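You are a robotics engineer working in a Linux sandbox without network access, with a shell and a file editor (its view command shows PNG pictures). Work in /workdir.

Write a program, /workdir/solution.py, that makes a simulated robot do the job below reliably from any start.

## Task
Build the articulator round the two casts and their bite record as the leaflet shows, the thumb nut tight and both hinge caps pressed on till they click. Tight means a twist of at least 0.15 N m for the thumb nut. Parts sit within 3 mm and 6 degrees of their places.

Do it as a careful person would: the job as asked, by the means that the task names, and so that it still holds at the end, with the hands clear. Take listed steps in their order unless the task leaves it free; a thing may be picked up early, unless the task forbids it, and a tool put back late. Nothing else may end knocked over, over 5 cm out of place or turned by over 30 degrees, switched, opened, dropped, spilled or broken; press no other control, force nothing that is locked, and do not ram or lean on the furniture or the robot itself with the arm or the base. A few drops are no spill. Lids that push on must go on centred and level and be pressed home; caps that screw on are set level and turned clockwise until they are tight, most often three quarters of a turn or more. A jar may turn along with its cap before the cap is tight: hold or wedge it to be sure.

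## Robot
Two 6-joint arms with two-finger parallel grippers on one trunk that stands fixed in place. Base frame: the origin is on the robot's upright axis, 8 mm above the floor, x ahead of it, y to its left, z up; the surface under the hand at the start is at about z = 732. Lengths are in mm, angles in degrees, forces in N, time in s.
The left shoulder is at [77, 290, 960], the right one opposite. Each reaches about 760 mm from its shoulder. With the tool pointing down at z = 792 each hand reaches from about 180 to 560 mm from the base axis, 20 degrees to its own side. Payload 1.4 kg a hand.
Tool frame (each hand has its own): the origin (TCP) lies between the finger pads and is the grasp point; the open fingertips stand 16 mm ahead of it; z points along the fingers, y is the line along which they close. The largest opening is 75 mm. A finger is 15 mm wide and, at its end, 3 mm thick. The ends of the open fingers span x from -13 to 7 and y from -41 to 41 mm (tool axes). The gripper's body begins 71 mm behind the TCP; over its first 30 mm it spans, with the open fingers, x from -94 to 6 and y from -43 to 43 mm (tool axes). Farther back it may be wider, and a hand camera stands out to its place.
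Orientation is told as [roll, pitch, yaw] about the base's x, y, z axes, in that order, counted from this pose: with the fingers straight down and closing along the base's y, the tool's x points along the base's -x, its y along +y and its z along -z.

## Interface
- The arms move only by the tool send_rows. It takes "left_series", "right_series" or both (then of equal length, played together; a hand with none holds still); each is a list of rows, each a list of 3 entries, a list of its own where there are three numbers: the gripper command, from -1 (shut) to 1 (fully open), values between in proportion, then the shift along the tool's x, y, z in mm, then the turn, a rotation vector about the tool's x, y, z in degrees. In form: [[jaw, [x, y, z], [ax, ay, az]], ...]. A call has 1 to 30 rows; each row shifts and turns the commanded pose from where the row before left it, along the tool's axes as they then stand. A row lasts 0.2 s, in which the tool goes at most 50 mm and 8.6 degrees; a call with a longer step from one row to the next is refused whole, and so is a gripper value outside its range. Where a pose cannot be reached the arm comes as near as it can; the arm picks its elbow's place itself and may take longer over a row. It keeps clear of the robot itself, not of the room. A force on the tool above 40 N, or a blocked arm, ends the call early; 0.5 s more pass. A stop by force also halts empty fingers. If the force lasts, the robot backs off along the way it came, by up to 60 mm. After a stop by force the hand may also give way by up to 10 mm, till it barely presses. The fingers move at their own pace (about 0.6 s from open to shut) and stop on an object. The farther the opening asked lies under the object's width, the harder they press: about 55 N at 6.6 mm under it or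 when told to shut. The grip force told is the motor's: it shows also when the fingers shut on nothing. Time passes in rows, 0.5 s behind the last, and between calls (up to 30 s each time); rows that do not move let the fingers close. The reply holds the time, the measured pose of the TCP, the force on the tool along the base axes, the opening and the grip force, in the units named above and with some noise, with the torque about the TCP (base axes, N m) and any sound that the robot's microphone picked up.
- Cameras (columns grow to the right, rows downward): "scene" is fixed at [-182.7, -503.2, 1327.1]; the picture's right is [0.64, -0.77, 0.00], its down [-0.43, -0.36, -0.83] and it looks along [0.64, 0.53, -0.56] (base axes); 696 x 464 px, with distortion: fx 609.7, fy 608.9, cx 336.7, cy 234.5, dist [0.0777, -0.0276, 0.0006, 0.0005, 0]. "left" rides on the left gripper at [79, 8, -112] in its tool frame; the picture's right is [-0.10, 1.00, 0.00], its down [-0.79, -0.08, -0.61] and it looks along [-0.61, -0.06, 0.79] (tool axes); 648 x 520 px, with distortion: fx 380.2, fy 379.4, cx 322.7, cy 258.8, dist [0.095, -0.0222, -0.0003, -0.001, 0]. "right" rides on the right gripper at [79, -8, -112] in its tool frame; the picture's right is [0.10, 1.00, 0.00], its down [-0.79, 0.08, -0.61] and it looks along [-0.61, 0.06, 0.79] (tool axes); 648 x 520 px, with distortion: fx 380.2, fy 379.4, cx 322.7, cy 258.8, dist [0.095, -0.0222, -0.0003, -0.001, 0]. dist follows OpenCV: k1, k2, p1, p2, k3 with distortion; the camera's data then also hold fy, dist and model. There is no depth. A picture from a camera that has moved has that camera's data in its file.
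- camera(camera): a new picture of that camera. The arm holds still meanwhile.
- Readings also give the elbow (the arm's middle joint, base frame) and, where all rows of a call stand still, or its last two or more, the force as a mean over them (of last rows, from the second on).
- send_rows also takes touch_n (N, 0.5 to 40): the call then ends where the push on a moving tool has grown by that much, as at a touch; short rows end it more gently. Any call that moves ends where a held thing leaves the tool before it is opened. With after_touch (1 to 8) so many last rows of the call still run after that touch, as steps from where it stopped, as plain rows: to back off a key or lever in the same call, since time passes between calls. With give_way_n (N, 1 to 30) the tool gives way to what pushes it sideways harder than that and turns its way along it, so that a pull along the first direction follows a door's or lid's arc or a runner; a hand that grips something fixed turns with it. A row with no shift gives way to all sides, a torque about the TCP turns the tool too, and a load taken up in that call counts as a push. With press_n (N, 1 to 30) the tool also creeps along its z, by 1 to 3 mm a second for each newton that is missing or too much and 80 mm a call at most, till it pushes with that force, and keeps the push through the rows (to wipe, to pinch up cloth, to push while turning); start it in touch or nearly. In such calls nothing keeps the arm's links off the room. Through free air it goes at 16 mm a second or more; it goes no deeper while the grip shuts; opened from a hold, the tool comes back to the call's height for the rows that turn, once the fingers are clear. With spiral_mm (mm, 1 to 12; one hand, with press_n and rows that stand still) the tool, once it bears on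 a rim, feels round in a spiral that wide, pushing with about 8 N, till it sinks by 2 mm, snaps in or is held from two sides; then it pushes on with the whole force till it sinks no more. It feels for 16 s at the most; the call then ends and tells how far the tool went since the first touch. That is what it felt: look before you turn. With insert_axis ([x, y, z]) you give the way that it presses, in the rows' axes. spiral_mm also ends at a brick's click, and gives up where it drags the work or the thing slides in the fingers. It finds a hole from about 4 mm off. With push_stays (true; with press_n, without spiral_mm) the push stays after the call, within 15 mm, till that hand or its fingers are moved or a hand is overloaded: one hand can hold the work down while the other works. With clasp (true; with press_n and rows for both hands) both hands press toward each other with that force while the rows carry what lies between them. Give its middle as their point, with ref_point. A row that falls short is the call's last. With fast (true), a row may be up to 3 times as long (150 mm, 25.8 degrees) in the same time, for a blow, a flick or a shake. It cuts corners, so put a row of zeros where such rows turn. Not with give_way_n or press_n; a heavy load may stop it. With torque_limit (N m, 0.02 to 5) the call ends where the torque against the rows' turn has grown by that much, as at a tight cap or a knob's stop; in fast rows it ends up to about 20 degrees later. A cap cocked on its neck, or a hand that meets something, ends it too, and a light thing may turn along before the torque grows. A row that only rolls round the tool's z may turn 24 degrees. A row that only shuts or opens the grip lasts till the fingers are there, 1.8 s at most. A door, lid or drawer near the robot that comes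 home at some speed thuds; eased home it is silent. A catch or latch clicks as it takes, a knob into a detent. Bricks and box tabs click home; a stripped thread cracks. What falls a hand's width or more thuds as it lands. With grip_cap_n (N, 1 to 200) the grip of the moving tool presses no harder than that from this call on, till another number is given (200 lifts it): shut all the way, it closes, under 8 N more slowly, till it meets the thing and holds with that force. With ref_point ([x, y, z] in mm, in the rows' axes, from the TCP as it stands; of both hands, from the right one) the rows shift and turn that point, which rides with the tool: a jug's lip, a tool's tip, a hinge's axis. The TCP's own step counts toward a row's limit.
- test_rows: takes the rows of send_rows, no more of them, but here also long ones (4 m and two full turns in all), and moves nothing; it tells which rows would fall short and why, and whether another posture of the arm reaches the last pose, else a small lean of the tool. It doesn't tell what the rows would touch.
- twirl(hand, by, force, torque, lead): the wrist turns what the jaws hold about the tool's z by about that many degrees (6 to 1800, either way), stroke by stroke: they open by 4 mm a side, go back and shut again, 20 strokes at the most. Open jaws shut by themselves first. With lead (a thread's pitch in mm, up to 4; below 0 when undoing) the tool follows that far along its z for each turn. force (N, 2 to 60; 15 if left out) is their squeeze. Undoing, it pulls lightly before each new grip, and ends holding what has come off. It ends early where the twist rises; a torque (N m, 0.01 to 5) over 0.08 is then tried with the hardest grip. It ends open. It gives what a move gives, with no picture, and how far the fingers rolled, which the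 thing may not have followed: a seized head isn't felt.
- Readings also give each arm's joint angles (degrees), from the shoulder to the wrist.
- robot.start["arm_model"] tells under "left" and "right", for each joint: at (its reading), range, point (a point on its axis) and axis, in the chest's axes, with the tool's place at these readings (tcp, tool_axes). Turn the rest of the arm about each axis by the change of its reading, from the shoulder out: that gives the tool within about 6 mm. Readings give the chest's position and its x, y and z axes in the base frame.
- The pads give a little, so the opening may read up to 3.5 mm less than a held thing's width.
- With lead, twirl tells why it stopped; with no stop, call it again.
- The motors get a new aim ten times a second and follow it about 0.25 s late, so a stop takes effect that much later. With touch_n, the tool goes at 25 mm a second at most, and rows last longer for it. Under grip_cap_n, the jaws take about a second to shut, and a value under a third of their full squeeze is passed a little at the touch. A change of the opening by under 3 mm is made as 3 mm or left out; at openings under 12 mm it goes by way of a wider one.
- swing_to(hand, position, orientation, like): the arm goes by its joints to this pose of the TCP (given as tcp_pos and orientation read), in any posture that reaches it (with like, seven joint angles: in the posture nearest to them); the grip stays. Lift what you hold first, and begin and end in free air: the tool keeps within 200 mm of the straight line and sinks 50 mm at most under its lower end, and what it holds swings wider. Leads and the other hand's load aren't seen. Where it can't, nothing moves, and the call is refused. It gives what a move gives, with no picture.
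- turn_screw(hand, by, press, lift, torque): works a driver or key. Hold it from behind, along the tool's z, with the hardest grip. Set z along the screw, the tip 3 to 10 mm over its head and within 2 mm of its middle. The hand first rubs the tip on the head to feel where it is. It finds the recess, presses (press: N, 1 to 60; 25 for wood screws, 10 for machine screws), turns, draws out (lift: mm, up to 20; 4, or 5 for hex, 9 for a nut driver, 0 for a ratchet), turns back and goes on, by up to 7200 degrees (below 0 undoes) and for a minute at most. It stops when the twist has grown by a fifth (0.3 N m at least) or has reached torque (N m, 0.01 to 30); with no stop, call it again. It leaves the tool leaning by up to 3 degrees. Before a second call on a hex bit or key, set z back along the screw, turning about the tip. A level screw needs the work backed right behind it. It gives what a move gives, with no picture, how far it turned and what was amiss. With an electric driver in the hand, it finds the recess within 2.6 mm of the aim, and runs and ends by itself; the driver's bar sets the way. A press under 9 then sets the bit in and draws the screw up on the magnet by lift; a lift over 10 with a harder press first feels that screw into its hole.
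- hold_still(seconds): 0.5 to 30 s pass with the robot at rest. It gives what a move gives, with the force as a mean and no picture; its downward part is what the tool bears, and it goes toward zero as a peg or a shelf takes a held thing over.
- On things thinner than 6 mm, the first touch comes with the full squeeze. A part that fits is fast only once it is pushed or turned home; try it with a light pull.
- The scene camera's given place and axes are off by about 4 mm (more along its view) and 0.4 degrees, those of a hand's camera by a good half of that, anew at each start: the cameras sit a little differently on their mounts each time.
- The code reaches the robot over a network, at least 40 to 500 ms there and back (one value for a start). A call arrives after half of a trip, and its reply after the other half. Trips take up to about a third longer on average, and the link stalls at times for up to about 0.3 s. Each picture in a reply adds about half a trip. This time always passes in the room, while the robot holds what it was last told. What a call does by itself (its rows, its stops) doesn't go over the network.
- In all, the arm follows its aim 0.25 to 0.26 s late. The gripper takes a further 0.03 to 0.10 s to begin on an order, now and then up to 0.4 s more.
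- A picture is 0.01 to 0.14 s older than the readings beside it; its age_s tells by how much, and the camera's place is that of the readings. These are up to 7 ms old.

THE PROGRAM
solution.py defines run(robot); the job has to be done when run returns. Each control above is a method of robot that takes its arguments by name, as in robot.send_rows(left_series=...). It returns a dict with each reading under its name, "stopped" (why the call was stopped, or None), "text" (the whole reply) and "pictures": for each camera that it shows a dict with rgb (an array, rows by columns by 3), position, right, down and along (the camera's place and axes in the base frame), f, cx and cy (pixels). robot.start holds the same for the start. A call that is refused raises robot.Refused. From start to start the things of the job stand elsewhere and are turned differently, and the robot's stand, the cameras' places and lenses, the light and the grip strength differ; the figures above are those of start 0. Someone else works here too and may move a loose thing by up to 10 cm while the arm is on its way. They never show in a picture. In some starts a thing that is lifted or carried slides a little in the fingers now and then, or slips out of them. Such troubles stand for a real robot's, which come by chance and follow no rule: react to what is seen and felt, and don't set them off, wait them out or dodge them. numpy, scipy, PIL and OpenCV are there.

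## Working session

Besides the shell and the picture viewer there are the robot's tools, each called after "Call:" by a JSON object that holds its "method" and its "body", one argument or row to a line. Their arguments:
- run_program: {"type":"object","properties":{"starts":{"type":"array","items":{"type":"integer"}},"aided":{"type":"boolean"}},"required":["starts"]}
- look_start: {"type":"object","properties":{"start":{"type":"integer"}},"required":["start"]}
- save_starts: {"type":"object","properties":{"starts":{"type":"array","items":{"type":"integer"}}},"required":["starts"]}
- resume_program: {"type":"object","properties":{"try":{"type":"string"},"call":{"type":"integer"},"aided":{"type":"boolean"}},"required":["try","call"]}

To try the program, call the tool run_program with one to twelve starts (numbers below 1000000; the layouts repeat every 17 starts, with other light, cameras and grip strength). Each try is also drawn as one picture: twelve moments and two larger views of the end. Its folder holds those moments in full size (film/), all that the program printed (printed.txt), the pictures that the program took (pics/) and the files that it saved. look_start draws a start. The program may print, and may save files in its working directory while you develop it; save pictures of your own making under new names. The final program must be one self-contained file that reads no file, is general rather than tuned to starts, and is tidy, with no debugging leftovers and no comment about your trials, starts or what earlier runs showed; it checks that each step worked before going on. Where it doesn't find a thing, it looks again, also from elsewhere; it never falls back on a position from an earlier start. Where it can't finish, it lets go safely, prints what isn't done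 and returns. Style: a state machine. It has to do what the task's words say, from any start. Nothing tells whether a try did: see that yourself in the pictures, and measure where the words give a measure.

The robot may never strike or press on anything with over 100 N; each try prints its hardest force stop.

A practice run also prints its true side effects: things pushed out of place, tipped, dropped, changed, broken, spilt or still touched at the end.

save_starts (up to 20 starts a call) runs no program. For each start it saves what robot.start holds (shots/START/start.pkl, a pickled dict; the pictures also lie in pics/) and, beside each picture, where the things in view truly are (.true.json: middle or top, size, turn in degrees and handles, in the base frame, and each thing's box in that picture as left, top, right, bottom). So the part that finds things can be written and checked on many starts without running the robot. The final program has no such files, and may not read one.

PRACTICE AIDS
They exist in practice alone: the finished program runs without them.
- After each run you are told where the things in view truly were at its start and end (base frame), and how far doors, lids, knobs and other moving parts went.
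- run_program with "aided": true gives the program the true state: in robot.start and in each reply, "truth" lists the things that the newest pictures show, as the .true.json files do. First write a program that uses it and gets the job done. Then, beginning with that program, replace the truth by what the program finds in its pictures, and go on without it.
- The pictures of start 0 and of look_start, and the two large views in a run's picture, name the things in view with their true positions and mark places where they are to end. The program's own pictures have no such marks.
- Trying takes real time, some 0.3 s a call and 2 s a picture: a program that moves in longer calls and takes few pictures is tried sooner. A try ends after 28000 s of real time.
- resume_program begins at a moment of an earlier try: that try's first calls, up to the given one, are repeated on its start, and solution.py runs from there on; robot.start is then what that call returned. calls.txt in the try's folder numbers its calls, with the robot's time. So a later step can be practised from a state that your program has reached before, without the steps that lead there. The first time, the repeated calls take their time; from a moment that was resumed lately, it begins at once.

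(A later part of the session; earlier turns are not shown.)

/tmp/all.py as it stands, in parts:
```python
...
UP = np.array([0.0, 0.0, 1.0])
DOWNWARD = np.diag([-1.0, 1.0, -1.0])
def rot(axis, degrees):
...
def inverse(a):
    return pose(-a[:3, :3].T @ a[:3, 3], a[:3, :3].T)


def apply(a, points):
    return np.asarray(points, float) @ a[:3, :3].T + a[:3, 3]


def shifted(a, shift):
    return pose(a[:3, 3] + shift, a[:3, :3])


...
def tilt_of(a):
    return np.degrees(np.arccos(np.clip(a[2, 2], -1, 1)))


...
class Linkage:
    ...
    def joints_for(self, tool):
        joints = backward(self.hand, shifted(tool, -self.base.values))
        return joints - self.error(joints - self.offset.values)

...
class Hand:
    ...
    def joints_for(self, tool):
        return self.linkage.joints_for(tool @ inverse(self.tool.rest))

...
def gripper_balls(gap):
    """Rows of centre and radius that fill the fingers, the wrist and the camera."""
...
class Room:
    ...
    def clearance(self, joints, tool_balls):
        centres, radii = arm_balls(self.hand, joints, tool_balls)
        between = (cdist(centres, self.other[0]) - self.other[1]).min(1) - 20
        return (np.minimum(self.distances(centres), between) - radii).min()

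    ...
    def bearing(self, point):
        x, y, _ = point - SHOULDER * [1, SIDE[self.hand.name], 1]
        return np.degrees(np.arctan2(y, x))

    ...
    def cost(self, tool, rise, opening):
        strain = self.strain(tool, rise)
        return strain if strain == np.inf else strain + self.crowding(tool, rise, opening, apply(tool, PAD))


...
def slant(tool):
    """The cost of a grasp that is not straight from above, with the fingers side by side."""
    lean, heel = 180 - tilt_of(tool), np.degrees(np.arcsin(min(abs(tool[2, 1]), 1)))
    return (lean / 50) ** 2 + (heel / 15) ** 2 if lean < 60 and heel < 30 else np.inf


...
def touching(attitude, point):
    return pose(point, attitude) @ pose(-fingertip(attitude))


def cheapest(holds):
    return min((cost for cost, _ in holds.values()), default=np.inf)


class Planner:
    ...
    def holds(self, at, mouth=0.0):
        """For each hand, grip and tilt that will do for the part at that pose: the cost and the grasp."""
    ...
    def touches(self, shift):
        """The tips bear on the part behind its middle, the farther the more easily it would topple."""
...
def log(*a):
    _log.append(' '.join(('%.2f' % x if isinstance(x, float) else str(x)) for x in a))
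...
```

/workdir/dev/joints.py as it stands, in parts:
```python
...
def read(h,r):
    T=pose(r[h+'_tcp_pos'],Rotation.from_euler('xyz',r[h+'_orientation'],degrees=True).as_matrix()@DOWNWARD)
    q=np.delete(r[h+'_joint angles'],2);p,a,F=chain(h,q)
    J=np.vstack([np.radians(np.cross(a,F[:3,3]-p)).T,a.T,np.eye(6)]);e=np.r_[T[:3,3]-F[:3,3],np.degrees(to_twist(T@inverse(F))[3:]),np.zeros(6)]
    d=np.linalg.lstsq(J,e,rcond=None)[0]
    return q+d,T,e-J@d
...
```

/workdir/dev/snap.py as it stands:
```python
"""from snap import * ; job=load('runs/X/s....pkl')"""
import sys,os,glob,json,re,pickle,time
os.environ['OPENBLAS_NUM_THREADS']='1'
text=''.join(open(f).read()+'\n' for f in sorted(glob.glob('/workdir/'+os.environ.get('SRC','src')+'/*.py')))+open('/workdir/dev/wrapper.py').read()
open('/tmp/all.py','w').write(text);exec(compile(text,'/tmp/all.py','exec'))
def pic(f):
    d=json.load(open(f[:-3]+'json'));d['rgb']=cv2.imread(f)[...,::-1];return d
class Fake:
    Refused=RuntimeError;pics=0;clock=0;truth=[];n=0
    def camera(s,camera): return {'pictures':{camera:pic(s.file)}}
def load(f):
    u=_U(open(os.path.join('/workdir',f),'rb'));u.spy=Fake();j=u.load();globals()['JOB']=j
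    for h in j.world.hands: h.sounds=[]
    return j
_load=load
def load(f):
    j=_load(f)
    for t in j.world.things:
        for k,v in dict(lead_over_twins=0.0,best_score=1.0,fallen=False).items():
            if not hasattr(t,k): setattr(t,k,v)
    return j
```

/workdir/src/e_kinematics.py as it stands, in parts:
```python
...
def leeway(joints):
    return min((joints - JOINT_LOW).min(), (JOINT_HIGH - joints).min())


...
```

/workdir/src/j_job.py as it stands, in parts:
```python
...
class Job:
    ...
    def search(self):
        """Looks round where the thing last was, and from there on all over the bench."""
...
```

```bash
cd /workdir; cat > dev/trueup.py <<'EOF'
import glob,sys,re,collections,os
import numpy as np
S=collections.defaultdict(list)
for run in sorted(sum([glob.glob(f'/workdir/runs/{r}*') for r in sys.argv[1:]],[])):
    if not os.path.exists(run+'/log.txt'): continue
    L=open(run+'/log.txt').read().split('\n')
    for i,l in enumerate(L):
        if l.startswith('TRUE_UP'):
            name=re.match(r'TRUE_UP (.*) #',l)[1]
            k=next(k for k in range(i+1,len(L)) if not L[k].startswith(' '))
            vec=lambda s:np.array(re.search(r'\[(.*?)\]',s)[1].split(),float)
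            before=next(vec(L[m]) for m in range(i,0,-1) if 'to target' in L[m])
            tt=[vec(x) for x in L[i:k] if 'to target' in x]
            after=tt[-1] if tt else before
            S[name.replace('left ','').replace('right ','')].append((len(tt),before[2],after[2],np.hypot(*before[:2]),np.hypot(*after[:2])))
            if after[2]-before[2]>3 or len(tt)>4: print(os.path.basename(run),name,len(tt),'h',before[2],[t[2] for t in tt],'xy',np.hypot(*before[:2]).round(1),np.hypot(*after[:2]).round(1))
for n,v in S.items():
    v=np.array(v);print(n,len(v),'with creeps',(v[:,0]>0).sum(),'mean n %.1f'%v[:,0].mean(),'h before %.1f max %.1f'%(v[:,1].mean(),v[:,1].max()),'after %.1f max %.1f'%(v[:,2].mean(),v[:,2].max()),'xy %.2f max %.2f -> %.2f max %.2f'%(v[:,3].mean(),v[:,3].max(),v[:,4].mean(),v[:,4].max()))
EOF
dev/py trueup.py 031 037 042 043 044 046 051 053 054 | sed 's/np.float64//g' | cut -c1-170; sed -n 60,191p src/g_hand.py
```

```text
031_start33 right cap 2 h 0.86 [(5.1), (6.13)] xy 0.9 0.3
031_start35 bite record 5 h 1.61 [(1.61), (1.5), (1.41), (1.45), (1.49)] xy 0.3 0.2
031_start35 upper cast 5 h 0.04 [(0.16), (0.22), (0.22), (0.16), (0.16)] xy 0.6 0.4
031_start35 arm 5 h 1.02 [(1.01), (0.89), (0.83), (0.87), (1.2)] xy 1.1 0.8
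031_start35 thumb nut 5 h 5.4 [(5.49), (5.49), (5.46), (5.48), (5.5)] xy 1.0 0.9
031_start37 lower cast 5 h 0.62 [(0.65), (0.66), (0.68), (0.65), (0.64)] xy 1.0 0.8
031_start37 right cap 5 h 1.46 [(0.47), (0.4), (0.46), (0.43), (1.03)] xy 2.3 1.4
031_start38 upper cast 5 h 0.11 [(0.15), (0.12), (0.15), (0.2), (0.16)] xy 0.7 0.5
031_start38 left cap 5 h 0.26 [(0.68), (0.88), (1.07), (1.25), (0.55)] xy 2.6 3.6
031_start38 right cap 5 h 1.04 [(1.52), (1.57), (1.72), (1.84), (1.85)] xy 0.6 0.6
031_start40 thumb nut 5 h 5.28 [(5.28), (5.47), (5.41), (5.3), (5.34)] xy 0.4 0.3
031_start40 left cap 5 h 1.05 [(0.8), (0.6), (0.56), (0.43), (0.46)] xy 0.7 0.3
031_start43 thumb nut 5 h 5.41 [(5.42), (5.32), (5.27), (5.23), (5.19)] xy 1.2 0.9
037_start39 upper cast 5 h 0.04 [(0.13), (0.11), (0.22), (0.17), (0.22)] xy 0.6 0.3
037_start39 arm 5 h 0.22 [(0.5), (0.44), (0.45), (1.12), (0.67)] xy 0.5 1.0
037_start39 left cap 5 h 0.49 [(0.86), (0.79), (0.82), (0.85), (0.76)] xy 1.6 0.6
037_start39 right cap 5 h 0.42 [(0.47), (0.63), (0.65), (0.65), (0.66)] xy 1.9 1.5
037_start42 thumb nut 6 h 5.87 [(5.84), (5.66), (5.57), (5.5), (5.47), (5.43)] xy 0.9 1.6
037_start48 thumb nut 6 h 5.77 [(5.88), (5.89), (5.73), (5.89), (5.79), (5.82)] xy 0.2 0.3
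042_start1023 bite record 6 h 0.05 [(0.08), (0.07), (4.98), (3.74), (7.13), (7.06)] xy 1.1 1.2
042_start1023 arm 6 h 0.18 [(1.31), (0.44), (2.2), (1.93), (1.85), (2.9)] xy 0.8 1.3
042_start1067 thumb nut 5 h 5.65 [(5.67), (5.59), (5.58), (5.54), (5.59)] xy 1.0 0.5
042_start1070 arm 6 h -1.54 [(-1.36), (-1.34), (-1.28), (-1.25), (-1.35), (-1.32)] xy 1.0 0.1
042_start1070 thumb nut 5 h 5.07 [(5.21), (5.33), (5.24), (5.19), (5.23)] xy 2.0 1.8
043_start51 arm 6 h 1.65 [(1.73), (1.69), (2.52), (3.87), (5.58), (6.04)] xy 0.4 1.1
043_start51 thumb nut 6 h 5.58 [(5.57), (5.55), (5.49), (5.5), (5.46), (5.61)] xy 0.7 0.2
043_start52 arm 6 h 0.54 [(0.52), (0.49), (0.47), (0.44), (0.39), (0.45)] xy 0.9 0.8
043_start55 bite record 2 h -0.07 [(5.17), (6.25)] xy 1.0 0.8
043_start58 thumb nut 6 h 5.77 [(5.76), (5.74), (5.78), (5.8), (5.81), (5.85)] xy 0.3 0.2
043_start60 bite record 1 h 0.4 [(3.66)] xy 0.7 1.8
043_start60 thumb nut 6 h 6.51 [(6.42), (6.39), (6.21), (6.22), (6.32), (6.44)] xy 1.0 1.1
043_start60 left cap 6 h 0.21 [(2.16), (2.06), (1.95), (2.02), (5.04), (4.83)] xy 1.8 0.9
043_start60 right cap 4 h 0.7 [(1.26), (3.9), (9.21), (11.13)] xy 2.6 1.7
046_start56 upper cast 6 h 0.06 [(0.15), (0.13), (0.22), (0.17), (0.14), (0.22)] xy 1.0 0.8
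046_start56 arm 6 h 1.67 [(1.62), (1.61), (1.57), (1.55), (1.71), (1.65)] xy 0.8 0.6
046_start59 thumb nut 6 h 5.86 [(5.82), (5.81), (5.76), (5.74), (5.71), (5.68)] xy 1.8 1.9
046_start62 arm 5 h 1.66 [(1.63), (1.65), (1.63), (1.62), (1.91)] xy 0.5 0.9
046_start62 thumb nut 6 h 8.29 [(8.82), (8.87), (8.98), (9.07), (9.12), (9.29)] xy 0.3 0.1
046_start64 upper cast 6 h 0.49 [(0.54), (0.53), (0.54), (1.54), (2.57), (2.58)] xy 1.4 1.7
046_start64 arm 6 h 0.15 [(0.36), (0.36), (0.5), (0.44), (0.4), (0.36)] xy 0.6 0.2
046_start64 thumb nut 6 h 6.77 [(6.76), (6.6), (6.52), (6.48), (6.34), (6.29)] xy 1.3 1.0
053_start4006 arm 6 h 0.5 [(0.65), (1.41), (1.6), (1.42), (1.91), (2.35)] xy 0.8 0.2
054_start1002 upper cast 6 h 1.01 [(1.3), (1.25), (3.86), (5.91), (7.87), (9.55)] xy 1.9 1.8
054_start1002 thumb nut 6 h 5.13 [(5.34), (5.35), (5.39), (5.23), (5.15), (5.14)] xy 2.5 2.9
054_start1015 thumb nut 6 h 5.42 [(5.36), (5.35), (5.32), (5.26), (5.26), (5.22)] xy 0.2 0.0
054_start1045 arm 6 h 1.71 [(1.56), (1.52), (1.51), (1.52), (1.57), (1.72)] xy 1.0 0.4
054_start1045 thumb nut 6 h 6.83 [(6.82), (6.67), (6.53), (6.58), (6.6), (6.62)] xy 0.9 1.0
054_start4005 upper cast 4 h 0.25 [(3.33), (3.45), (3.44), (3.44)] xy 0.1 1.8
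054_start50 thumb nut 6 h 5.92 [(6.02), (5.84), (5.8), (5.83), (5.8), (5.75)] xy 1.8 1.1
054_start59 thumb nut 6 h 5.74 [(6.0), (5.88), (5.84), (5.82), (5.64), (5.59)] xy 0.8 2.4
054_start59 left cap 6 h 0.92 [(2.93), (5.43), (10.01), (14.42), (17.42), (20.87)] xy 0.2 1.1
incisal table 54 with creeps 0 mean n 0.0 h before 0.6 max 1.8 after 0.6 max 1.8 xy 0.67 max 2.12 -> 0.67 max 2.12
mounting plate 54 with creeps 0 mean n 0.0 h before 0.8 max 2.9 after 0.8 max 2.9 xy 0.48 max 0.77 -> 0.48 max 0.77
lower cast 54 with creeps 11 mean n 0.5 h before 0.8 max 1.9 after 0.8 max 2.1 xy 0.64 max 1.07 -> 0.55 max 0.95
bite record 52 with creeps 20 mean n 0.8 h before 0.6 max 1.6 after 1.1 max 7.1 xy 0.71 max 1.73 -> 0.66 max 1.85
upper cast 51 with creeps 34 mean n 1.7 h before 0.3 max 1.3 after 0.9 max 9.6 xy 1.03 max 3.62 -> 0.96 max 6.03
post 102 with creeps 0 mean n 0.0 h before 0.3 max 2.2 after 0.3 max 2.2 xy 0.64 max 2.44 -> 0.64 max 2.44
arm 50 with creeps 33 mean n 2.1 h before 0.5 max 2.5 after 0.9 max 6.0 xy 0.90 max 2.41 -> 0.76 max 1.85
thumb nut 47 with creeps 23 mean n 2.6 h before 5.9 max 8.3 after 5.9 max 9.3 xy 0.71 max 2.51 -> 0.70 max 2.93
cap 91 with creeps 49 mean n 1.3 h before 0.6 max 3.8 after 1.2 max 20.9 xy 1.02 max 2.72 -> 0.81 max 3.63
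incisal pin 45 with creeps 0 mean n 0.0 h before -0.1 max 4.1 after -0.1 max 4.1 xy 1.40 max 4.60 -> 1.40 max 4.60

    def joints_for(self, tool):
        return self.linkage.joints_for(tool @ inverse(self.tool.rest))

    def tool_at(self, joints):
        return self.linkage.tool_at(joints) @ self.tool.rest

    def friction_at(self, joints):
        return self.roughness * (FRICTION + FRICTION_BY_WEIGHT * np.abs(levers(joints)))

    def take(self, reply):
        self.reply = reply
        self.sounds += re.findall("snap|click|pop", str(reply.get("heard")))
        self.linkage.follow(self.read_joints())

    def picture(self):
        view = View(self.robot.camera(camera=self.name)["pictures"][self.name])
        self.linkage.follow(backward(self.name, view.told @ inverse(self.told_mount)))
        return view

    def synchronise(self):
        """Makes the commanded pose a known one; rows only tell steps from it."""
        if self.in_step:
            return
        here = self.read_pose()
        try:
            self.take(self.robot.swing_to(hand=self.name, position=self.reading("tcp_pos").tolist(),
                                          orientation=self.reading("orientation").tolist()))
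            self.in_step = True
        except self.robot.Refused:
            return
        self.command = backward(self.name, here)

    def rows_to(self, command):
        for count in itertools.count(1):
            poses = [forward(self.name, joints) for joints in np.linspace(self.command, command, count + 1)]
            steps = np.array([to_twist(inverse(a) @ b) for a, b in zip(poses, poses[1:])])
            if norm(steps[:, :3]).max() < 48 and norm(steps[:, 3:]).max() < np.radians(8.4):
                self.command, jaw = command, 2 * self.opening / WIDE_OPEN - 1
                return [[jaw, step[:3].tolist(), np.degrees(step[3:]).tolist()] for step in steps]

    def send(self, commands):
        rows = [row for command in commands for row in self.rows_to(command)]
        for first in range(0, len(rows), 30):
            series = {f"{self.name}_series": rows[first:first + 30]}
            self.take(self.robot.send_rows(**series, grip_cap_n=self.squeeze))
            reasons = [f"{key}: {text}" for key, text in self.reply.items()
                       if text and (key.startswith("stopped") or "out of reach" in key)]
            if reasons:
                self.command, self.in_step = self.joints, False
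                raise Setback(reasons[0])

    def follow(self, path, force=NO_FORCE, point=PAD, free=True):
        """Goes through these joint angles and comes to rest, all the while pushing with the force at a point of the tool."""
        before, path = self.joints, np.vstack([self.joints, path, *[path[-1]] * 3])
        way, friction = np.tanh(np.diff(path[:-3], axis=0) / 0.02), self.friction_at(path[-1])
        lead = friction * np.vstack([0.8 * way[0], way, way[-1], way[-1], 0.4 * way[-1]])
        if force.any():
            lead += [self.lead_for(joints, point, force) for joints in path]
        self.send(path + self.load + lead)
        if free and not self.blocked:
            steady = np.abs(way[-3:].mean(0)) > 0.95
            short = np.clip(path[-1] - self.joints, -1, 1) * steady * np.where(np.abs(path[-1] - before) > 1.5, 1, 0.6)
            self.load = np.clip(self.load + 0.55 * short, -2.5, 2.5)
            self.roughness = np.clip(self.roughness + 0.15 * short * way[-1] / friction, 0.7, 1.6)

    def line(self, start, goal, pace):
        """Joint angles along a straight way between two sets of them, pace mm apart."""
        a, b = self.tool_at(start), self.tool_at(goal)
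        count = int(max(norm(b[:3, 3] - a[:3, 3]), 4 * np.abs(goal - start).max()) / pace) + 1
        swung = np.linspace(start, goal, count + 1)[1:]
        straight = np.array([self.joints_for(pose(position, self.tool_at(joints)[:3, :3]))
                             for joints, position in zip(swung, np.linspace(a[:3, 3], b[:3, 3], count + 1)[1:])])
        return straight if min(map(leeway, straight)) > -1 else swung

    def glide(self, goal, pace=8.0, free=True):
        joints = self.joints_for(goal)
        if leeway(joints) < -4:
            raise Setback("the arm does not reach there")
        self.follow(self.line(self.joints, joints, pace), free=free)

    def missing(self, goal, point):
        """The shift of a point of the tool, and the turn, that would bring the tool to the goal."""
        here = self.tool.placed
        return np.r_[apply(goal, point) - apply(here, point), to_twist(goal @ inverse(here))[3:]]

    def lead_for(self, joints, point, force, twist=0.0):
        """The lead of the joints for a force at a point of the tool and a twist about the upright."""
        torques = joint_torques(self.name, joints, force, apply(forward(self.name, joints), point))
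        return (torques + twist * chain(self.name, joints)[1][:, 2]) / STIFFNESS

    def step_to(self, goal, point, slack=1.0):
        """The joints' step to a goal near by; where the elbow or the trunk joint would jump, the wrist makes up for it."""
        twists = self.linkage.twists(self.joints)
        twists[:3] += np.cross(twists[3:].T, apply(self.tool.placed, point)).T
        weights, missing, moving = np.array([1, 1, 0.6, 30, 30, 50]), self.missing(goal, point), np.ones(6, bool)
        for joint in (2, 0, 0):
            step = np.linalg.lstsq(weights[:, None] * twists * moving, weights * missing, rcond=1e-6)[0]
            moving[joint] = abs(step[joint]) > SMALLEST_STEP[joint]
        moving &= np.abs(step) > SMALLEST_STEP * [1, slack, 1, slack, slack, slack]
        return moving * (step + np.sign(step) * JOINT_PLAY + self.linkage.play)

    def creep(self, goal, point, force=NO_FORCE, free=True):
        path = np.linspace(self.joints, self.joints + self.step_to(goal, point), 3)[1:]
        self.follow(path, force, point, free)

    def settle(self, goal, point=PAD, slack=1.0):
        for _ in range(6):
            step = self.step_to(goal, point, slack)
            if not step.any():
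                return
            if np.abs(step).max() > 3:
                self.glide(goal)
            else:
                self.creep(goal, point)
            if self.blocked:
                self.relax()
                raise Setback("the hand has met something")

    def lean(self, path, push, point=PAD, twist=0.0):
        """Aims at these joint angles in turn, pushing down at a point of the tool and twisting clockwise."""
        commands = [joints + self.load + self.lead_for(joints, point, -push * UP, -twist) for joints in path]
        self.send(commands if len(commands) > 1 else [(self.command + commands[0]) / 2, commands[0]])

    def relax(self):
        self.lean([self.joints], 0.0)

    def set_jaws(self, opening, squeeze=None):
        self.opening, self.squeeze = float(np.clip(opening, 0, WIDE_OPEN)), squeeze or self.squeeze
        self.send([self.command] * (3 if opening else 7))
```

```bash
cd /workdir; sed -n 300,410p src/i_planner.py; ls runs/054_start59/s09*.pkl runs/054_start59/s08[5-9]*.pkl | head -20; grep -n "  now " runs/054_start59/log.txt
```

```text
                     for key, (cost, grasp) in holds.items() if key in onward]
            return min(moves, key=lambda move: move.cost, default=None)

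        def cheaper(*moves):
            return min(filter(None, moves), key=lambda move: move.cost, default=None)

        to_seat, to_stopover, stops = self.holds(self.world.seat_of(self.part), self.part.kind.mouth), {}, []
        move = None if picks else best_move(self.picks, to_seat)
        picks = picks or self.picks
        for tried, stopovers in enumerate(self.stopovers(self.stances) if picks else ()):
            if move and move.cost < STOPOVER_COST + 2 + 5 * tried:
                break
            stops += [(stop, self.holds(stop[0].placed @ stop[1], 20)) for stop in stopovers]
            for stop, holds in stops * 4:
                wobble = (apply(stop[1], self.part.shape.middle)[2] / 25) ** 2 * (stop[0] is self.world.bench)
                then = cheaper(best_move(holds, to_seat), best_move(holds, to_stopover))
                for key, (cost, grasp) in holds.items() if then else ():
                    cost += STOPOVER_COST + wobble + then.cost
                    if cost < to_stopover.get(key, [np.inf])[0]:
                        to_stopover[key] = cost, grasp, stop
            move = cheaper(move, best_move(picks, to_stopover))
        return move

    def resting_place(self, move):
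        """Where the held part can be put down as it now lies in the fingers: best in the hole that it came from."""
        part, room = self.part, self.rooms[self.world.hands.index(move.hand)]
        hole = [move.origin] if move.origin[0] is not self.world.bench else []
        as_held = [part.shape.lying(part.placed[:3, :3])]
        for parent, rest in itertools.chain(hole, *self.stopovers(self.stances), *self.stopovers(as_held)):
            known = parent is self.world.bench or parent.found
            if known and room.cost(parent.placed @ rest @ inverse(part.rest), 20, move.grip.opening) < 12:
                return parent, rest
        return move.origin

    @property
    def stances(self):
        """A part is put down no farther from upright than it lies; only the pin, which would not stand, is laid down."""
        low, high = (45, 135) if self.part.kind is PIN else (0, tilt_of(self.part.placed) + 45)
        return [stance for stance in self.part.kind.stances if low <= tilt_of(stance) < high]

    def stopovers(self, stances):
        """For one free spot after the other, the ways in which the part can be put down there."""
        world, part = self.world, self.part
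        for other in world.parts:
            if other.kind is part.kind is POST and other is not part and other.parent is not world.frame:
                yield [(world.frame, other.seat)]
        reach = max(norm(apply(stance, part.shape.skin)[:, :2]).max() for stance in stances)
        grid = np.array(list(itertools.product(np.arange(-170 + reach, 150, 20), np.arange(-420, 421, 20), [8])))
        spots = apply(world.site, grid)
        free = outside(self.rooms[0].things, spots) - reach
        far = norm(spots[:, :2] - [400, 0]) + 0.6 * norm(spots - part.middle) - 3 * np.minimum(free, 25 + 50 * (len(stances) > 1))
        far[free < 12] = np.inf
        for _ in range(5):
            if far.min() < np.inf:
                spot = spots[np.argmin(far)]
                far[norm(spots - spot) < 80] = np.inf
                yield [(world.bench, upright(*apply(inverse(world.bench.placed), spot)[:2], 0, yaw) @ stance)
                       for stance in stances for yaw in part.kind.yaws(stance, 30)]

    def drag(self):
        """The easiest way to draw the part to where it can be gripped, once it has slid off what it leans on."""
        part, lying, drags = self.part, self.world.laid_down(self.part.shape, self.part.placed), []
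        skin, lengths = apply(lying, part.shape.skin), np.arange(0, 121, 10)
        for heading in range(0, 360, 20):
            way = rot("z", heading)[:, 0]
            overlaps = [(outside(self.rooms[0].things, skin + length * way) < 1).sum() for length in lengths]
            for length, overlap in zip(lengths[1:], overlaps[1:]):
                if overlap > 1.3 * overlaps[0] or not self.world.on_bench(part.middle + 2 * length * way):
                    break
                if length % 40 == 0 and not overlap and cheapest(self.holds(shifted(lying, (length - 10) * way))) < 12:
                    drags += self.touches(length * way)
                    break
        return min(drags, key=lambda drag: drag.cost, default=None)

    def touches(self, shift):
        """The tips bear on the part behind its middle, the farther the more easily it would topple."""
        part = self.part
        column = np.arange(0, 60, 0.25)[:, None] * UP - (11 if part.kind is INCISAL_TABLE else 3) * unit(shift)
        spot = column[np.flatnonzero(outside(screens_of(part.shape, part.placed), part.middle + column) < 0.1).max(initial=0)]
        swings, leans, rolls = range(-50, 51, 25), (10, 22, 32, 40, 48, 55), range(-90, 91, 30)
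        for room, swing, lean, roll in itertools.product(self.rooms, swings, leans, rolls):
            attitude = rot("z", room.bearing(part.middle) + swing) @ rot("y", -lean) @ rot("z", roll) @ DOWNWARD
            cost = norm(shift) / 20 + (lean / 50) ** 2 + abs(attitude[2, 1])
            for share in (0, 1, 0.5):
                if cost < np.inf:
                    cost += room.cost(touching(attitude, part.middle + spot + share * shift), 16, 0) / 2
            if cost < np.inf:
                yield Touch(cost, room.hand, attitude, spot, shift)

    def stroke(self):
        """The longest clockwise turn that a hand can give the part where it is."""
        part, best = self.part, (1.0, None)
        grip = part.kind.grips[0]
        for room, tilt in itertools.product(self.rooms, (15, 8, 24, 36)):
            stroke = None
            for yaw in np.arange(176, -180, -STROKE_STEP):
                if stroke is None:
                    grasp, worth = pose(-part.shape.middle) @ grasp_of(grip, tilt), -abs(tilt - 15) / 5
                    stroke = Stroke(room.hand, grasp, grip.opening, yaw, yaw)
                tool = stroke.tool(part.middle, yaw)
                cost = room.strain(tool, 3)
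                if cost > 5 or room.crowding(tool, 10, stroke.opening, part.middle) > 6:
                    stroke = None
                    continue
                worth += 1 - cost / 8
                if worth > best[0]:
                    best = worth, replace(stroke, last=yaw)
        if best[1] is None:
            raise Setback("neither hand can turn it")
        return best[1]
runs/054_start59/s0852_choose.pkl
runs/054_start59/s0852_search.pkl
runs/054_start59/s0881_choose.pkl
runs/054_start59/s0881_recover.pkl
runs/054_start59/s0889_choose.pkl
runs/054_start59/s0889_recover.pkl
runs/054_start59/s0892_choose.pkl
runs/054_start59/s0892_recover.pkl
runs/054_start59/s0895_choose.pkl
runs/054_start59/s0895_recover.pkl
runs/054_start59/s0898_choose.pkl
runs/054_start59/s0898_recover.pkl
runs/054_start59/s0901_choose.pkl
runs/054_start59/s0901_recover.pkl
runs/054_start59/s0904_choose.pkl
runs/054_start59/s0904_recover.pkl
runs/054_start59/s0907_choose.pkl
runs/054_start59/s0907_recover.pkl
runs/054_start59/s0910_choose.pkl
runs/054_start59/s0910_recover.pkl
335:    now True [ 523.82 -433.69  743.75] tilt 0
1499:    now True [582.19  75.03 742.66] tilt 0
```

```bash
cd /workdir; sed -n '1465,1540p' runs/054_start59/log.txt | grep -v follow | cut -c1-200; ls runs/054_start59/v08[5-9]*.jpg; cat > /tmp/t.py <<'EOF'
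from snap import *
j=load('runs/054_start59/s0892_choose.pkl');w=j.world;p=w.named['left cap']
print(p.middle,tilt_of(p.placed),apply(inverse(w.frame.placed),p.middle),w.frame.middle, apply(inverse(w.frame.placed),w.leaflet.middle))
pl=Planner(w,p);print(len(pl.picks),cheapest(pl.picks))
print(len(list(pl.touches(np.zeros(3)))))
for h in range(0,360,20):
    way=rot('z',h)[:,0]
    print(h,[round(cheapest(pl.holds(shifted(p.placed,l*way))),1) for l in (30,70,110)],[len(list(pl.touches(l*way))) for l in (40,80)])
EOF
dev/py /tmp/t.py
```

```text
      surprise frame [-0.51  1.52  0.56  0.17  0.02  0.07]
  look #861 p188 r 1.4s ffra 90/61, llea 78/37, itab 93/100, mpla 77/54, lcas 95/64, brec 88/51, ucas 51/50, lpos 88/37, rpos 74/90, aarm 78/85, tnut 90/100
      surprise frame [ 0.05  1.21  0.56  0.09 -0.16  0.24]
  look #863 p189 r 0.9s ffra 85/60, llea 86/60, itab 99/62, mpla 94/51, lcas 98/60, brec 89/35, ucas 84/70, lpos 81/69, rpos 88/83, aarm 77/75, tnut 88/79
      surprise frame [ 0.31  0.68  0.42  0.14 -0.04 -0.14]
  look #865 p190 r 0.9s ffra 92/54, llea 82/28, itab 94/100, mpla 79/54, lcas 95/63, brec 89/50, ucas 55/49, lpos 86/36, rpos 77/90, aarm 81/84, tnut 89/100
      surprise frame [ 0.49  0.67  0.46  0.06 -0.16  0.17]
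  look #868 p191 l 0.9s ffra 64/62, llea 84/65, ssta 98/33, itab 95/87, mpla 95/57, lcas 99/76, brec 88/54, ucas 61/54, lpos 82/88, aarm 81/74, tnut 89/41, rcap 99/100
      surprise frame [-0.18  1.07 -0.8   0.25 -0.11 -0.17]
  look #870 p192 l 0.9s ffra 81/67, llea 81/49, ssta 98/30, itab 99/100, mpla 95/52, lcas 98/67, brec 91/33, ucas 73/67, lpos 92/80, rpos 78/59, aarm 78/72, tnut 89/60
      surprise frame [ 0.64 -1.24  1.39 -0.22 -0.13  0.04]
  look #872 p193 l 0.9s ffra 84/37, llea 86/26, ssta 98/95, itab 95/91, mpla 95/57, lcas 98/64, brec 93/51, ucas 50/48, lpos 86/90, rpos 56/20, aarm 84/84, tnut 87/100, rcap 99/68, ipin 97/85
      surprise frame [ 0.28 -0.05  0.37  0.   -0.07 -0.05]
  look #874 p194 l 0.8s ffra 81/64, llea 87/47, ssta 98/90, itab 98/89, mpla 96/52, lcas 99/66, brec 90/34, ucas 82/70, lpos 84/71, rpos 91/84, aarm 78/71, tnut 91/50, rcap 99/100, ipin 96/78
      surprise frame [-0.11 -2.39  1.07 -0.42 -0.04  0.02]
  look #877 p195 r 0.9s ffra 81/58, llea 81/59, ssta 98/77, itab 98/100, mpla 91/60, lcas 98/77, brec 97/47, ucas 55/60, lpos 91/22, rpos 91/87, aarm 78/64, tnut 89/37, ipin 96/85
      surprise frame [ 0.11  1.25  0.9   0.16 -0.03  0.03]
  look #879 p196 r 0.9s ffra 85/61, llea 72/61, ssta 98/34, itab 95/81, mpla 94/37, lcas 97/66, brec 92/46, !ucas 38/42, lpos 83/36, rpos 79/90, aarm 70/66, tnut 85/92
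      surprise frame [ 1.6  -0.37  0.14 -0.07 -0.23  0.02]
  look #881 p197 r 1.5s ffra 64/24, llea 69/69, !mpla 25/20, lcas 97/43, brec 86/36, ucas 76/36, lpos 82/37, rpos 90/71, aarm 52/50, tnut 95/60, +lcap 92/70
      surprise frame [ 0.4  -0.71 -0.52 -0.09 -0.12  0.07]
      surprise left cap [  30.73   -5.27 -136.07   -0.99    0.48    5.39]
    now True [582.19  75.03 742.66] tilt 0
CHOOSE left cap #881 t=1767 cpu=231
LOOK_AHEAD left cap #881 t=1767 cpu=231
PLAN left cap #881 t=1767 cpu=231
MAKE_ROOM left cap #881 t=1767 cpu=231
  SETBACK Setback('no grasp takes it to its seat')
RECOVER left cap #881 t=1767 cpu=238
LOOK_AGAIN left cap #882 t=1779 cpu=238
  look #884 p198 r 1.0s ffra 93/32, llea 86/44, lcas 94/41, brec 92/30, ucas 85/67, lpos 83/62, rpos 75/84, aarm 76/77, tnut 91/100
      surprise frame [ 1.2  -0.83 -0.09  0.04 -0.04 -0.22]
  look #886 p199 r 1.2s ffra 95/36, llea 77/38, itab 93/100, mpla 92/41, lcas 83/77, brec 87/51, ucas 56/50, lpos 90/39, rpos 73/89, aarm 81/85, tnut 92/75
      surprise frame [-0.33  1.06  0.6   0.12 -0.1   0.26]
  look #889 p200 l 0.8s ffra 80/52, llea 86/40, itab 91/49, mpla 94/56, lcas 98/72, brec 85/55, !ucas 43/35, lpos 86/88, aarm 91/34, tnut 80/52, lcap 98/59, rcap 99/100
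      surprise frame [-0.24 -0.08 -0.37  0.04 -0.07 -0.18]
      surprise left cap [-0.41  0.57 -0.22  0.04 -0.07 -0.18]
CHOOSE left cap #889 t=1800 cpu=241
LOOK_AHEAD left cap #889 t=1800 cpu=241
PLAN left cap #889 t=1800 cpu=241
MAKE_ROOM left cap #889 t=1800 cpu=242
  SETBACK Setback('no grasp takes it to its seat')
RECOVER left cap #889 t=1800 cpu=247
LOOK_AGAIN left cap #890 t=1810 cpu=247
  look #892 p201 l 0.7s ffra 80/51, llea 87/39, itab 92/52, mpla 95/56, lcas 97/75, brec 88/54, !ucas 44/34, lpos 89/88, aarm 87/34, tnut 87/38, lcap 98/59, rcap 99/100
      surprise frame [-0.51 -0.26 -0.12 -0.03  0.   -0.11]
      surprise left cap [-0.44 -0.33 -0.15 -0.02  0.01 -0.11]
CHOOSE left cap #892 t=1812 cpu=248
LOOK_AHEAD left cap #892 t=1812 cpu=248
PLAN left cap #892 t=1812 cpu=248
MAKE_ROOM left cap #892 t=1812 cpu=249
  SETBACK Setback('no grasp takes it to its seat')
RECOVER left cap #892 t=1812 cpu=255
LOOK_AGAIN left cap #893 t=1822 cpu=255
  look #895 p202 l 1.1s ffra 79/52, llea 87/40, itab 91/54, mpla 94/56, lcas 97/73, brec 84/55, !ucas 42/34, lpos 88/88, aarm 87/36, tnut 89/41, lcap 98/59, rcap 99/100
      surprise frame [ 0.15 -0.19 -0.08 -0.01 -0.06 -0.07]
      surprise left cap [ 0.07 -0.35  0.   -0.01 -0.06 -0.07]
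runs/054_start59/v0850.jpg
runs/054_start59/v0852.jpg
runs/054_start59/v0854.jpg
runs/054_start59/v0856.jpg
runs/054_start59/v0859.jpg
runs/054_start59/v0861.jpg
runs/054_start59/v0863.jpg
runs/054_start59/v0865.jpg
runs/054_start59/v0868.jpg
runs/054_start59/v0870.jpg
runs/054_start59/v0872.jpg
runs/054_start59/v0874.jpg
runs/054_start59/v0877.jpg
runs/054_start59/v0879.jpg
runs/054_start59/v0881.jpg
runs/054_start59/v0884.jpg
runs/054_start59/v0886.jpg
runs/054_start59/v0889.jpg
runs/054_start59/v0892.jpg
runs/054_start59/v0895.jpg
runs/054_start59/v0898.jpg
[581.87  75.98 742.59] 0.09560975730924871 [99.7  54.75  8.42] [478.05  29.69 750.78] [241.27  47.92 132.73]
0 inf
0
0 [inf, inf, inf] [0, 0]
20 [inf, inf, inf] [0, 0]
40 [inf, inf, inf] [0, 0]
60 [np.float64(7.7), np.float64(8.4), inf] [0, 0]
80 [inf, np.float64(1.8), np.float64(0.2)] [0, 0]
100 [np.float64(11.0), np.float64(1.4), np.float64(0.2)] [0, 0]
120 [inf, np.float64(1.2), np.float64(0.4)] [0, 0]
140 [inf, np.float64(1.0), np.float64(0.3)] [0, 0]
160 [inf, np.float64(2.4), np.float64(0.5)] [0, 0]
180 [inf, inf, np.float64(6.7)] [0, 0]
200 [inf, inf, inf] [0, 0]
220 [inf, inf, inf] [0, 0]
240 [inf, inf, inf] [0, 0]
260 [inf, inf, inf] [0, 0]
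280 [inf, inf, inf] [0, 0]
300 [inf, inf, inf] [0, 0]
320 [inf, inf, inf] [0, 0]
340 [inf, inf, inf] [0, 0]
```

```bash
cd /workdir; cat src/e_kinematics.py | head -70; cat > /tmp/t.py <<'EOF'
from snap import *
j=load('runs/054_start59/s0892_choose.pkl');w=j.world;p=w.named['left cap']
pl=Planner(w,p)
res=[]
top=p.middle+[0,0,7]
for room in pl.rooms:
  for swing,lean,roll in itertools.product(range(-120,121,10),(0,10,20,30,40,50,60),range(-180,180,15)):
    att=rot('z',room.bearing(p.middle)+swing)@rot('y',-lean)@rot('z',roll)@DOWNWARD
    tool=touching(att,top)
    q=room.hand.joints_for(tool)
    if leeway(q)<0: continue
    c=room.clearance(room.hand.joints_for(shifted(tool,4*UP)),gripper_balls(0))
    c2=room.clearance(room.hand.joints_for(shifted(tool,-4*UP)),gripper_balls(43))
    res.append((round(c,1),round(c2,1),room.hand.name,swing,lean,roll,q.round(0),round(room.cost(tool,16,0),1),round(slant(tool),1)))
res.sort(key=lambda r:-r[0])
for r in res[:25]: print(r)
print()
res=[r for r in res if r[-1]<np.inf];res.sort(key=lambda r:-r[1])
for r in res[:10]: print(r)
EOF
dev/py /tmp/t.py | sed 's/np.float64//g'
```

```text
# ---------------------------------------------------------------------------
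# The arms' kinematics
# ---------------------------------------------------------------------------

SIDE = {"left": 1, "right": -1}
SHOULDER = np.array([60.0, 300.0, 960.0])
SHOULDER_OFFSET, UPPER_ARM, FOREARM, ELBOW_OFFSET, WRIST = 20.0, 264.0, 245.0, 60.0, 74.0
TOOL = np.array([44.0, 0.0, 166.3])
JOINT_LOW = np.array([-140, -20, 24, -84, 8, -114])
JOINT_HIGH = np.array([160, 112, 150, 84, 172, 114])


def chain(hand, joints):
    """A point on each joint's axis, the axes, and the tool's pose."""
    side = SIDE[hand]
    turned = rot("z", -side * joints[0])
    upper, fore, wrist = (turned @ rot("y", angle) for angle in np.cumsum(joints[1:4]))
    tool = wrist @ rot("x", -side * (joints[4] - 90)) @ rot("z", -side * joints[5])
    points = np.cumsum([SHOULDER * [1, side, 1], SHOULDER_OFFSET * turned[:, 0], UPPER_ARM * upper[:, 2],
                        fore @ [-ELBOW_OFFSET, 0, FOREARM], WRIST * wrist[:, 2], np.zeros(3)], 0)
    axes = np.array([-side * UP, *[turned[:, 1]] * 3, -side * wrist[:, 0], -side * tool[:, 2]])
    return points, axes, pose(points[5] + tool @ TOOL, tool)


def forward(hand, joints):
    return chain(hand, joints)[2]


def backward(hand, tool):
    """The joint angles for a pose of the tool; out of reach, the elbow comes out past its limit."""
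    side = SIDE[hand]
    x, y, z = tool[:3, 3] - tool[:3, :3] @ TOOL - SHOULDER * [1, side, 1]
    heading = np.arctan2(y, x)
    local = rot("z", -np.degrees(heading)) @ tool[:3, :3]
    pitch = np.arctan2(local[0, 2], local[2, 2]) % (2 * np.pi)
    out, up = np.hypot(x, y) - SHOULDER_OFFSET - WRIST * np.sin(pitch), z - WRIST * np.cos(pitch)
    fore = np.hypot(FOREARM, ELBOW_OFFSET)
    bend = np.arccos(min(1.0, max(-1.0, (out ** 2 + up ** 2 - UPPER_ARM ** 2 - fore ** 2) / (2 * UPPER_ARM * fore))))
    shoulder = np.arctan2(out, up) - np.arctan2(fore * np.sin(bend), UPPER_ARM + fore * np.cos(bend))
    elbow = bend + np.arctan2(ELBOW_OFFSET, FOREARM)
    return np.degrees([-side * heading, shoulder, elbow, pitch - shoulder - elbow,
                       np.pi / 2 + side * np.arcsin(min(1.0, max(-1.0, local[1, 2]))),
                       -side * np.arctan2(local[1, 0], local[1, 1])])


def leeway(joints):
    return min((joints - JOINT_LOW).min(), (JOINT_HIGH - joints).min())


def within_range(joints):
    return np.clip(joints, JOINT_LOW + 1, JOINT_HIGH - 1)


def levers(joints):
    """How much of the arm's own weight bends each joint, roughly from -1 to 1."""
    upper, fore, wrist = np.radians(np.cumsum(joints[1:4]))
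    beyond_elbow = FOREARM * np.sin(fore) - ELBOW_OFFSET * np.cos(fore) + WRIST * np.sin(wrist)
    return np.array([0, (1.3 * UPPER_ARM * np.sin(upper) + beyond_elbow) / 500, beyond_elbow / 250, np.sin(wrist),
                     np.cos(np.radians(joints[4])) * np.cos(wrist), 0])


def joint_torques(hand, joints, force, point):
    """N m at each joint for the tool to exert a force at a point."""
    points, axes, _ = chain(hand, joints)
    return (np.cross(point - points, force) * axes).sum(1) / 1000


((7.3), (-10.0), 'left', -60, 40, 165, array([ 9., 71., 56., 41., 51., 91.]), (4.4), (1.0))
((6.3), (-11.0), 'left', -70, 40, -180, array([ 8., 80., 37., 59., 50., 92.]), (10.9), (0.6))
((5.3), (-10.1), 'left', -70, 30, -180, array([11., 79., 35., 63., 60., 94.]), (inf), (0.4))
((4.9), (-5.8), 'left', -60, 60, 30, array([  9.,  69.,  58.,  27.,  33., -34.]), (inf), (4.4))
((4.9), (-3.4), 'left', -50, 60, 45, array([ 9., 64., 72.,  7., 38., -5.]), (4.5), inf)
((4.5), (-3.1), 'left', -60, 50, 45, array([ 11.,  75.,  42.,  43.,  43., -23.]), (inf), inf)
((4.5), (-11.2), 'left', -50, 40, 150, array([ 9., 65., 69., 26., 54., 88.]), (9.7), (2.2))
((4.1), (-4.5), 'left', -40, 50, 60, array([11., 61., 75.,  8., 52., 16.]), (inf), inf)
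((4.0), (-9.7), 'left', -60, 30, 165, array([11., 72., 50., 50., 61., 91.]), (inf), (0.6))
((3.9), (-2.2), 'left', -60, 60, 45, array([  9.,  73.,  52.,  30.,  33., -20.]), (inf), inf)
((3.9), (-5.0), 'left', -30, 50, 75, array([11., 58., 86., -5., 59., 40.]), (inf), inf)
((3.8), (-9.7), 'left', -60, 30, 150, array([11., 75., 41., 54., 61., 76.]), (inf), (1.3))
((3.8), (-10.8), 'left', -50, 40, 165, array([  9.,  63.,  73.,  24.,  54., 103.]), (8.3), (1.0))
((3.3), (-12.4), 'left', -60, 40, -180, array([  9.,  68.,  63.,  37.,  51., 106.]), (9.3), (0.6))
((3.2), (-12.1), 'left', -50, 40, 135, array([ 9., 67., 64., 29., 54., 73.]), (inf), (3.9))
((3.2), (-2.9), 'left', -40, 40, 90, array([11., 63., 67., 22., 59., 41.]), (inf), inf)
((3.1), (-11.4), 'left', -70, 40, -165, array([  9.,  75.,  48.,  53.,  50., 108.]), (8.9), (1.0))
((3.0), (-11.8), 'left', -50, 30, 135, array([12., 69., 55., 42., 64., 73.]), (inf), (2.3))
((2.8), (-5.0), 'left', -40, 50, 75, array([10., 62., 75.,  8., 52., 30.]), (inf), inf)
((2.6), (-2.6), 'left', -40, 30, 90, array([13., 68., 53., 39., 67., 40.]), (inf), (4.4))
((2.6), (-8.2), 'left', -40, 40, 105, array([11., 62., 72., 19., 59., 56.]), (inf), inf)
((2.6), (-11.1), 'left', -40, 50, 120, array([ 9., 62., 83.,  1., 51., 74.]), (inf), inf)
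((2.6), (-9.4), 'left', -30, 60, 45, array([ 11.,  56.,  95., -23.,  54.,  16.]), (inf), inf)
((2.4), (-11.3), 'left', -70, 30, -165, array([ 11.,  73.,  46.,  57.,  60., 110.]), (inf), (0.6))
((2.3), (-10.7), 'left', -50, 30, 120, array([12., 71., 49., 45., 64., 58.]), (inf), (3.3))

((2.6), (-2.6), 'left', -40, 30, 90, array([13., 68., 53., 39., 67., 40.]), (inf), (4.4))
((-1.7), (-2.7), 'left', -40, 20, 90, array([16., 80., 25., 62., 75., 40.]), inf, (1.9))
((0.4), (-3.6), 'left', -50, 30, 90, array([13., 77., 34., 53., 64., 29.]), (inf), (4.4))
((2.2), (-3.8), 'left', -40, 30, 75, array([14., 70., 47., 42., 67., 26.]), (inf), (4.1))
((-2.4), (-3.9), 'left', -30, 30, 75, array([15., 64., 60., 32., 72., 36.]), (inf), (4.1))
((-2.1), (-4.5), 'left', -30, 20, 75, array([17., 75., 34., 55., 78., 36.]), (inf), (1.8))
((-5.5), (-5.3), 'left', -20, 30, 75, array([15., 60., 69., 25., 76., 46.]), (inf), (4.1))
((-1.6), (-5.7), 'left', -30, 30, 90, array([14., 62., 65., 29., 71., 51.]), (inf), (4.4))
((4.9), (-5.8), 'left', -60, 60, 30, array([  9.,  69.,  58.,  27.,  33., -34.]), (inf), (4.4))
((0.6), (-5.8), 'left', -50, 30, 105, array([13., 73., 43., 48., 64., 44.]), (inf), (4.1))
```

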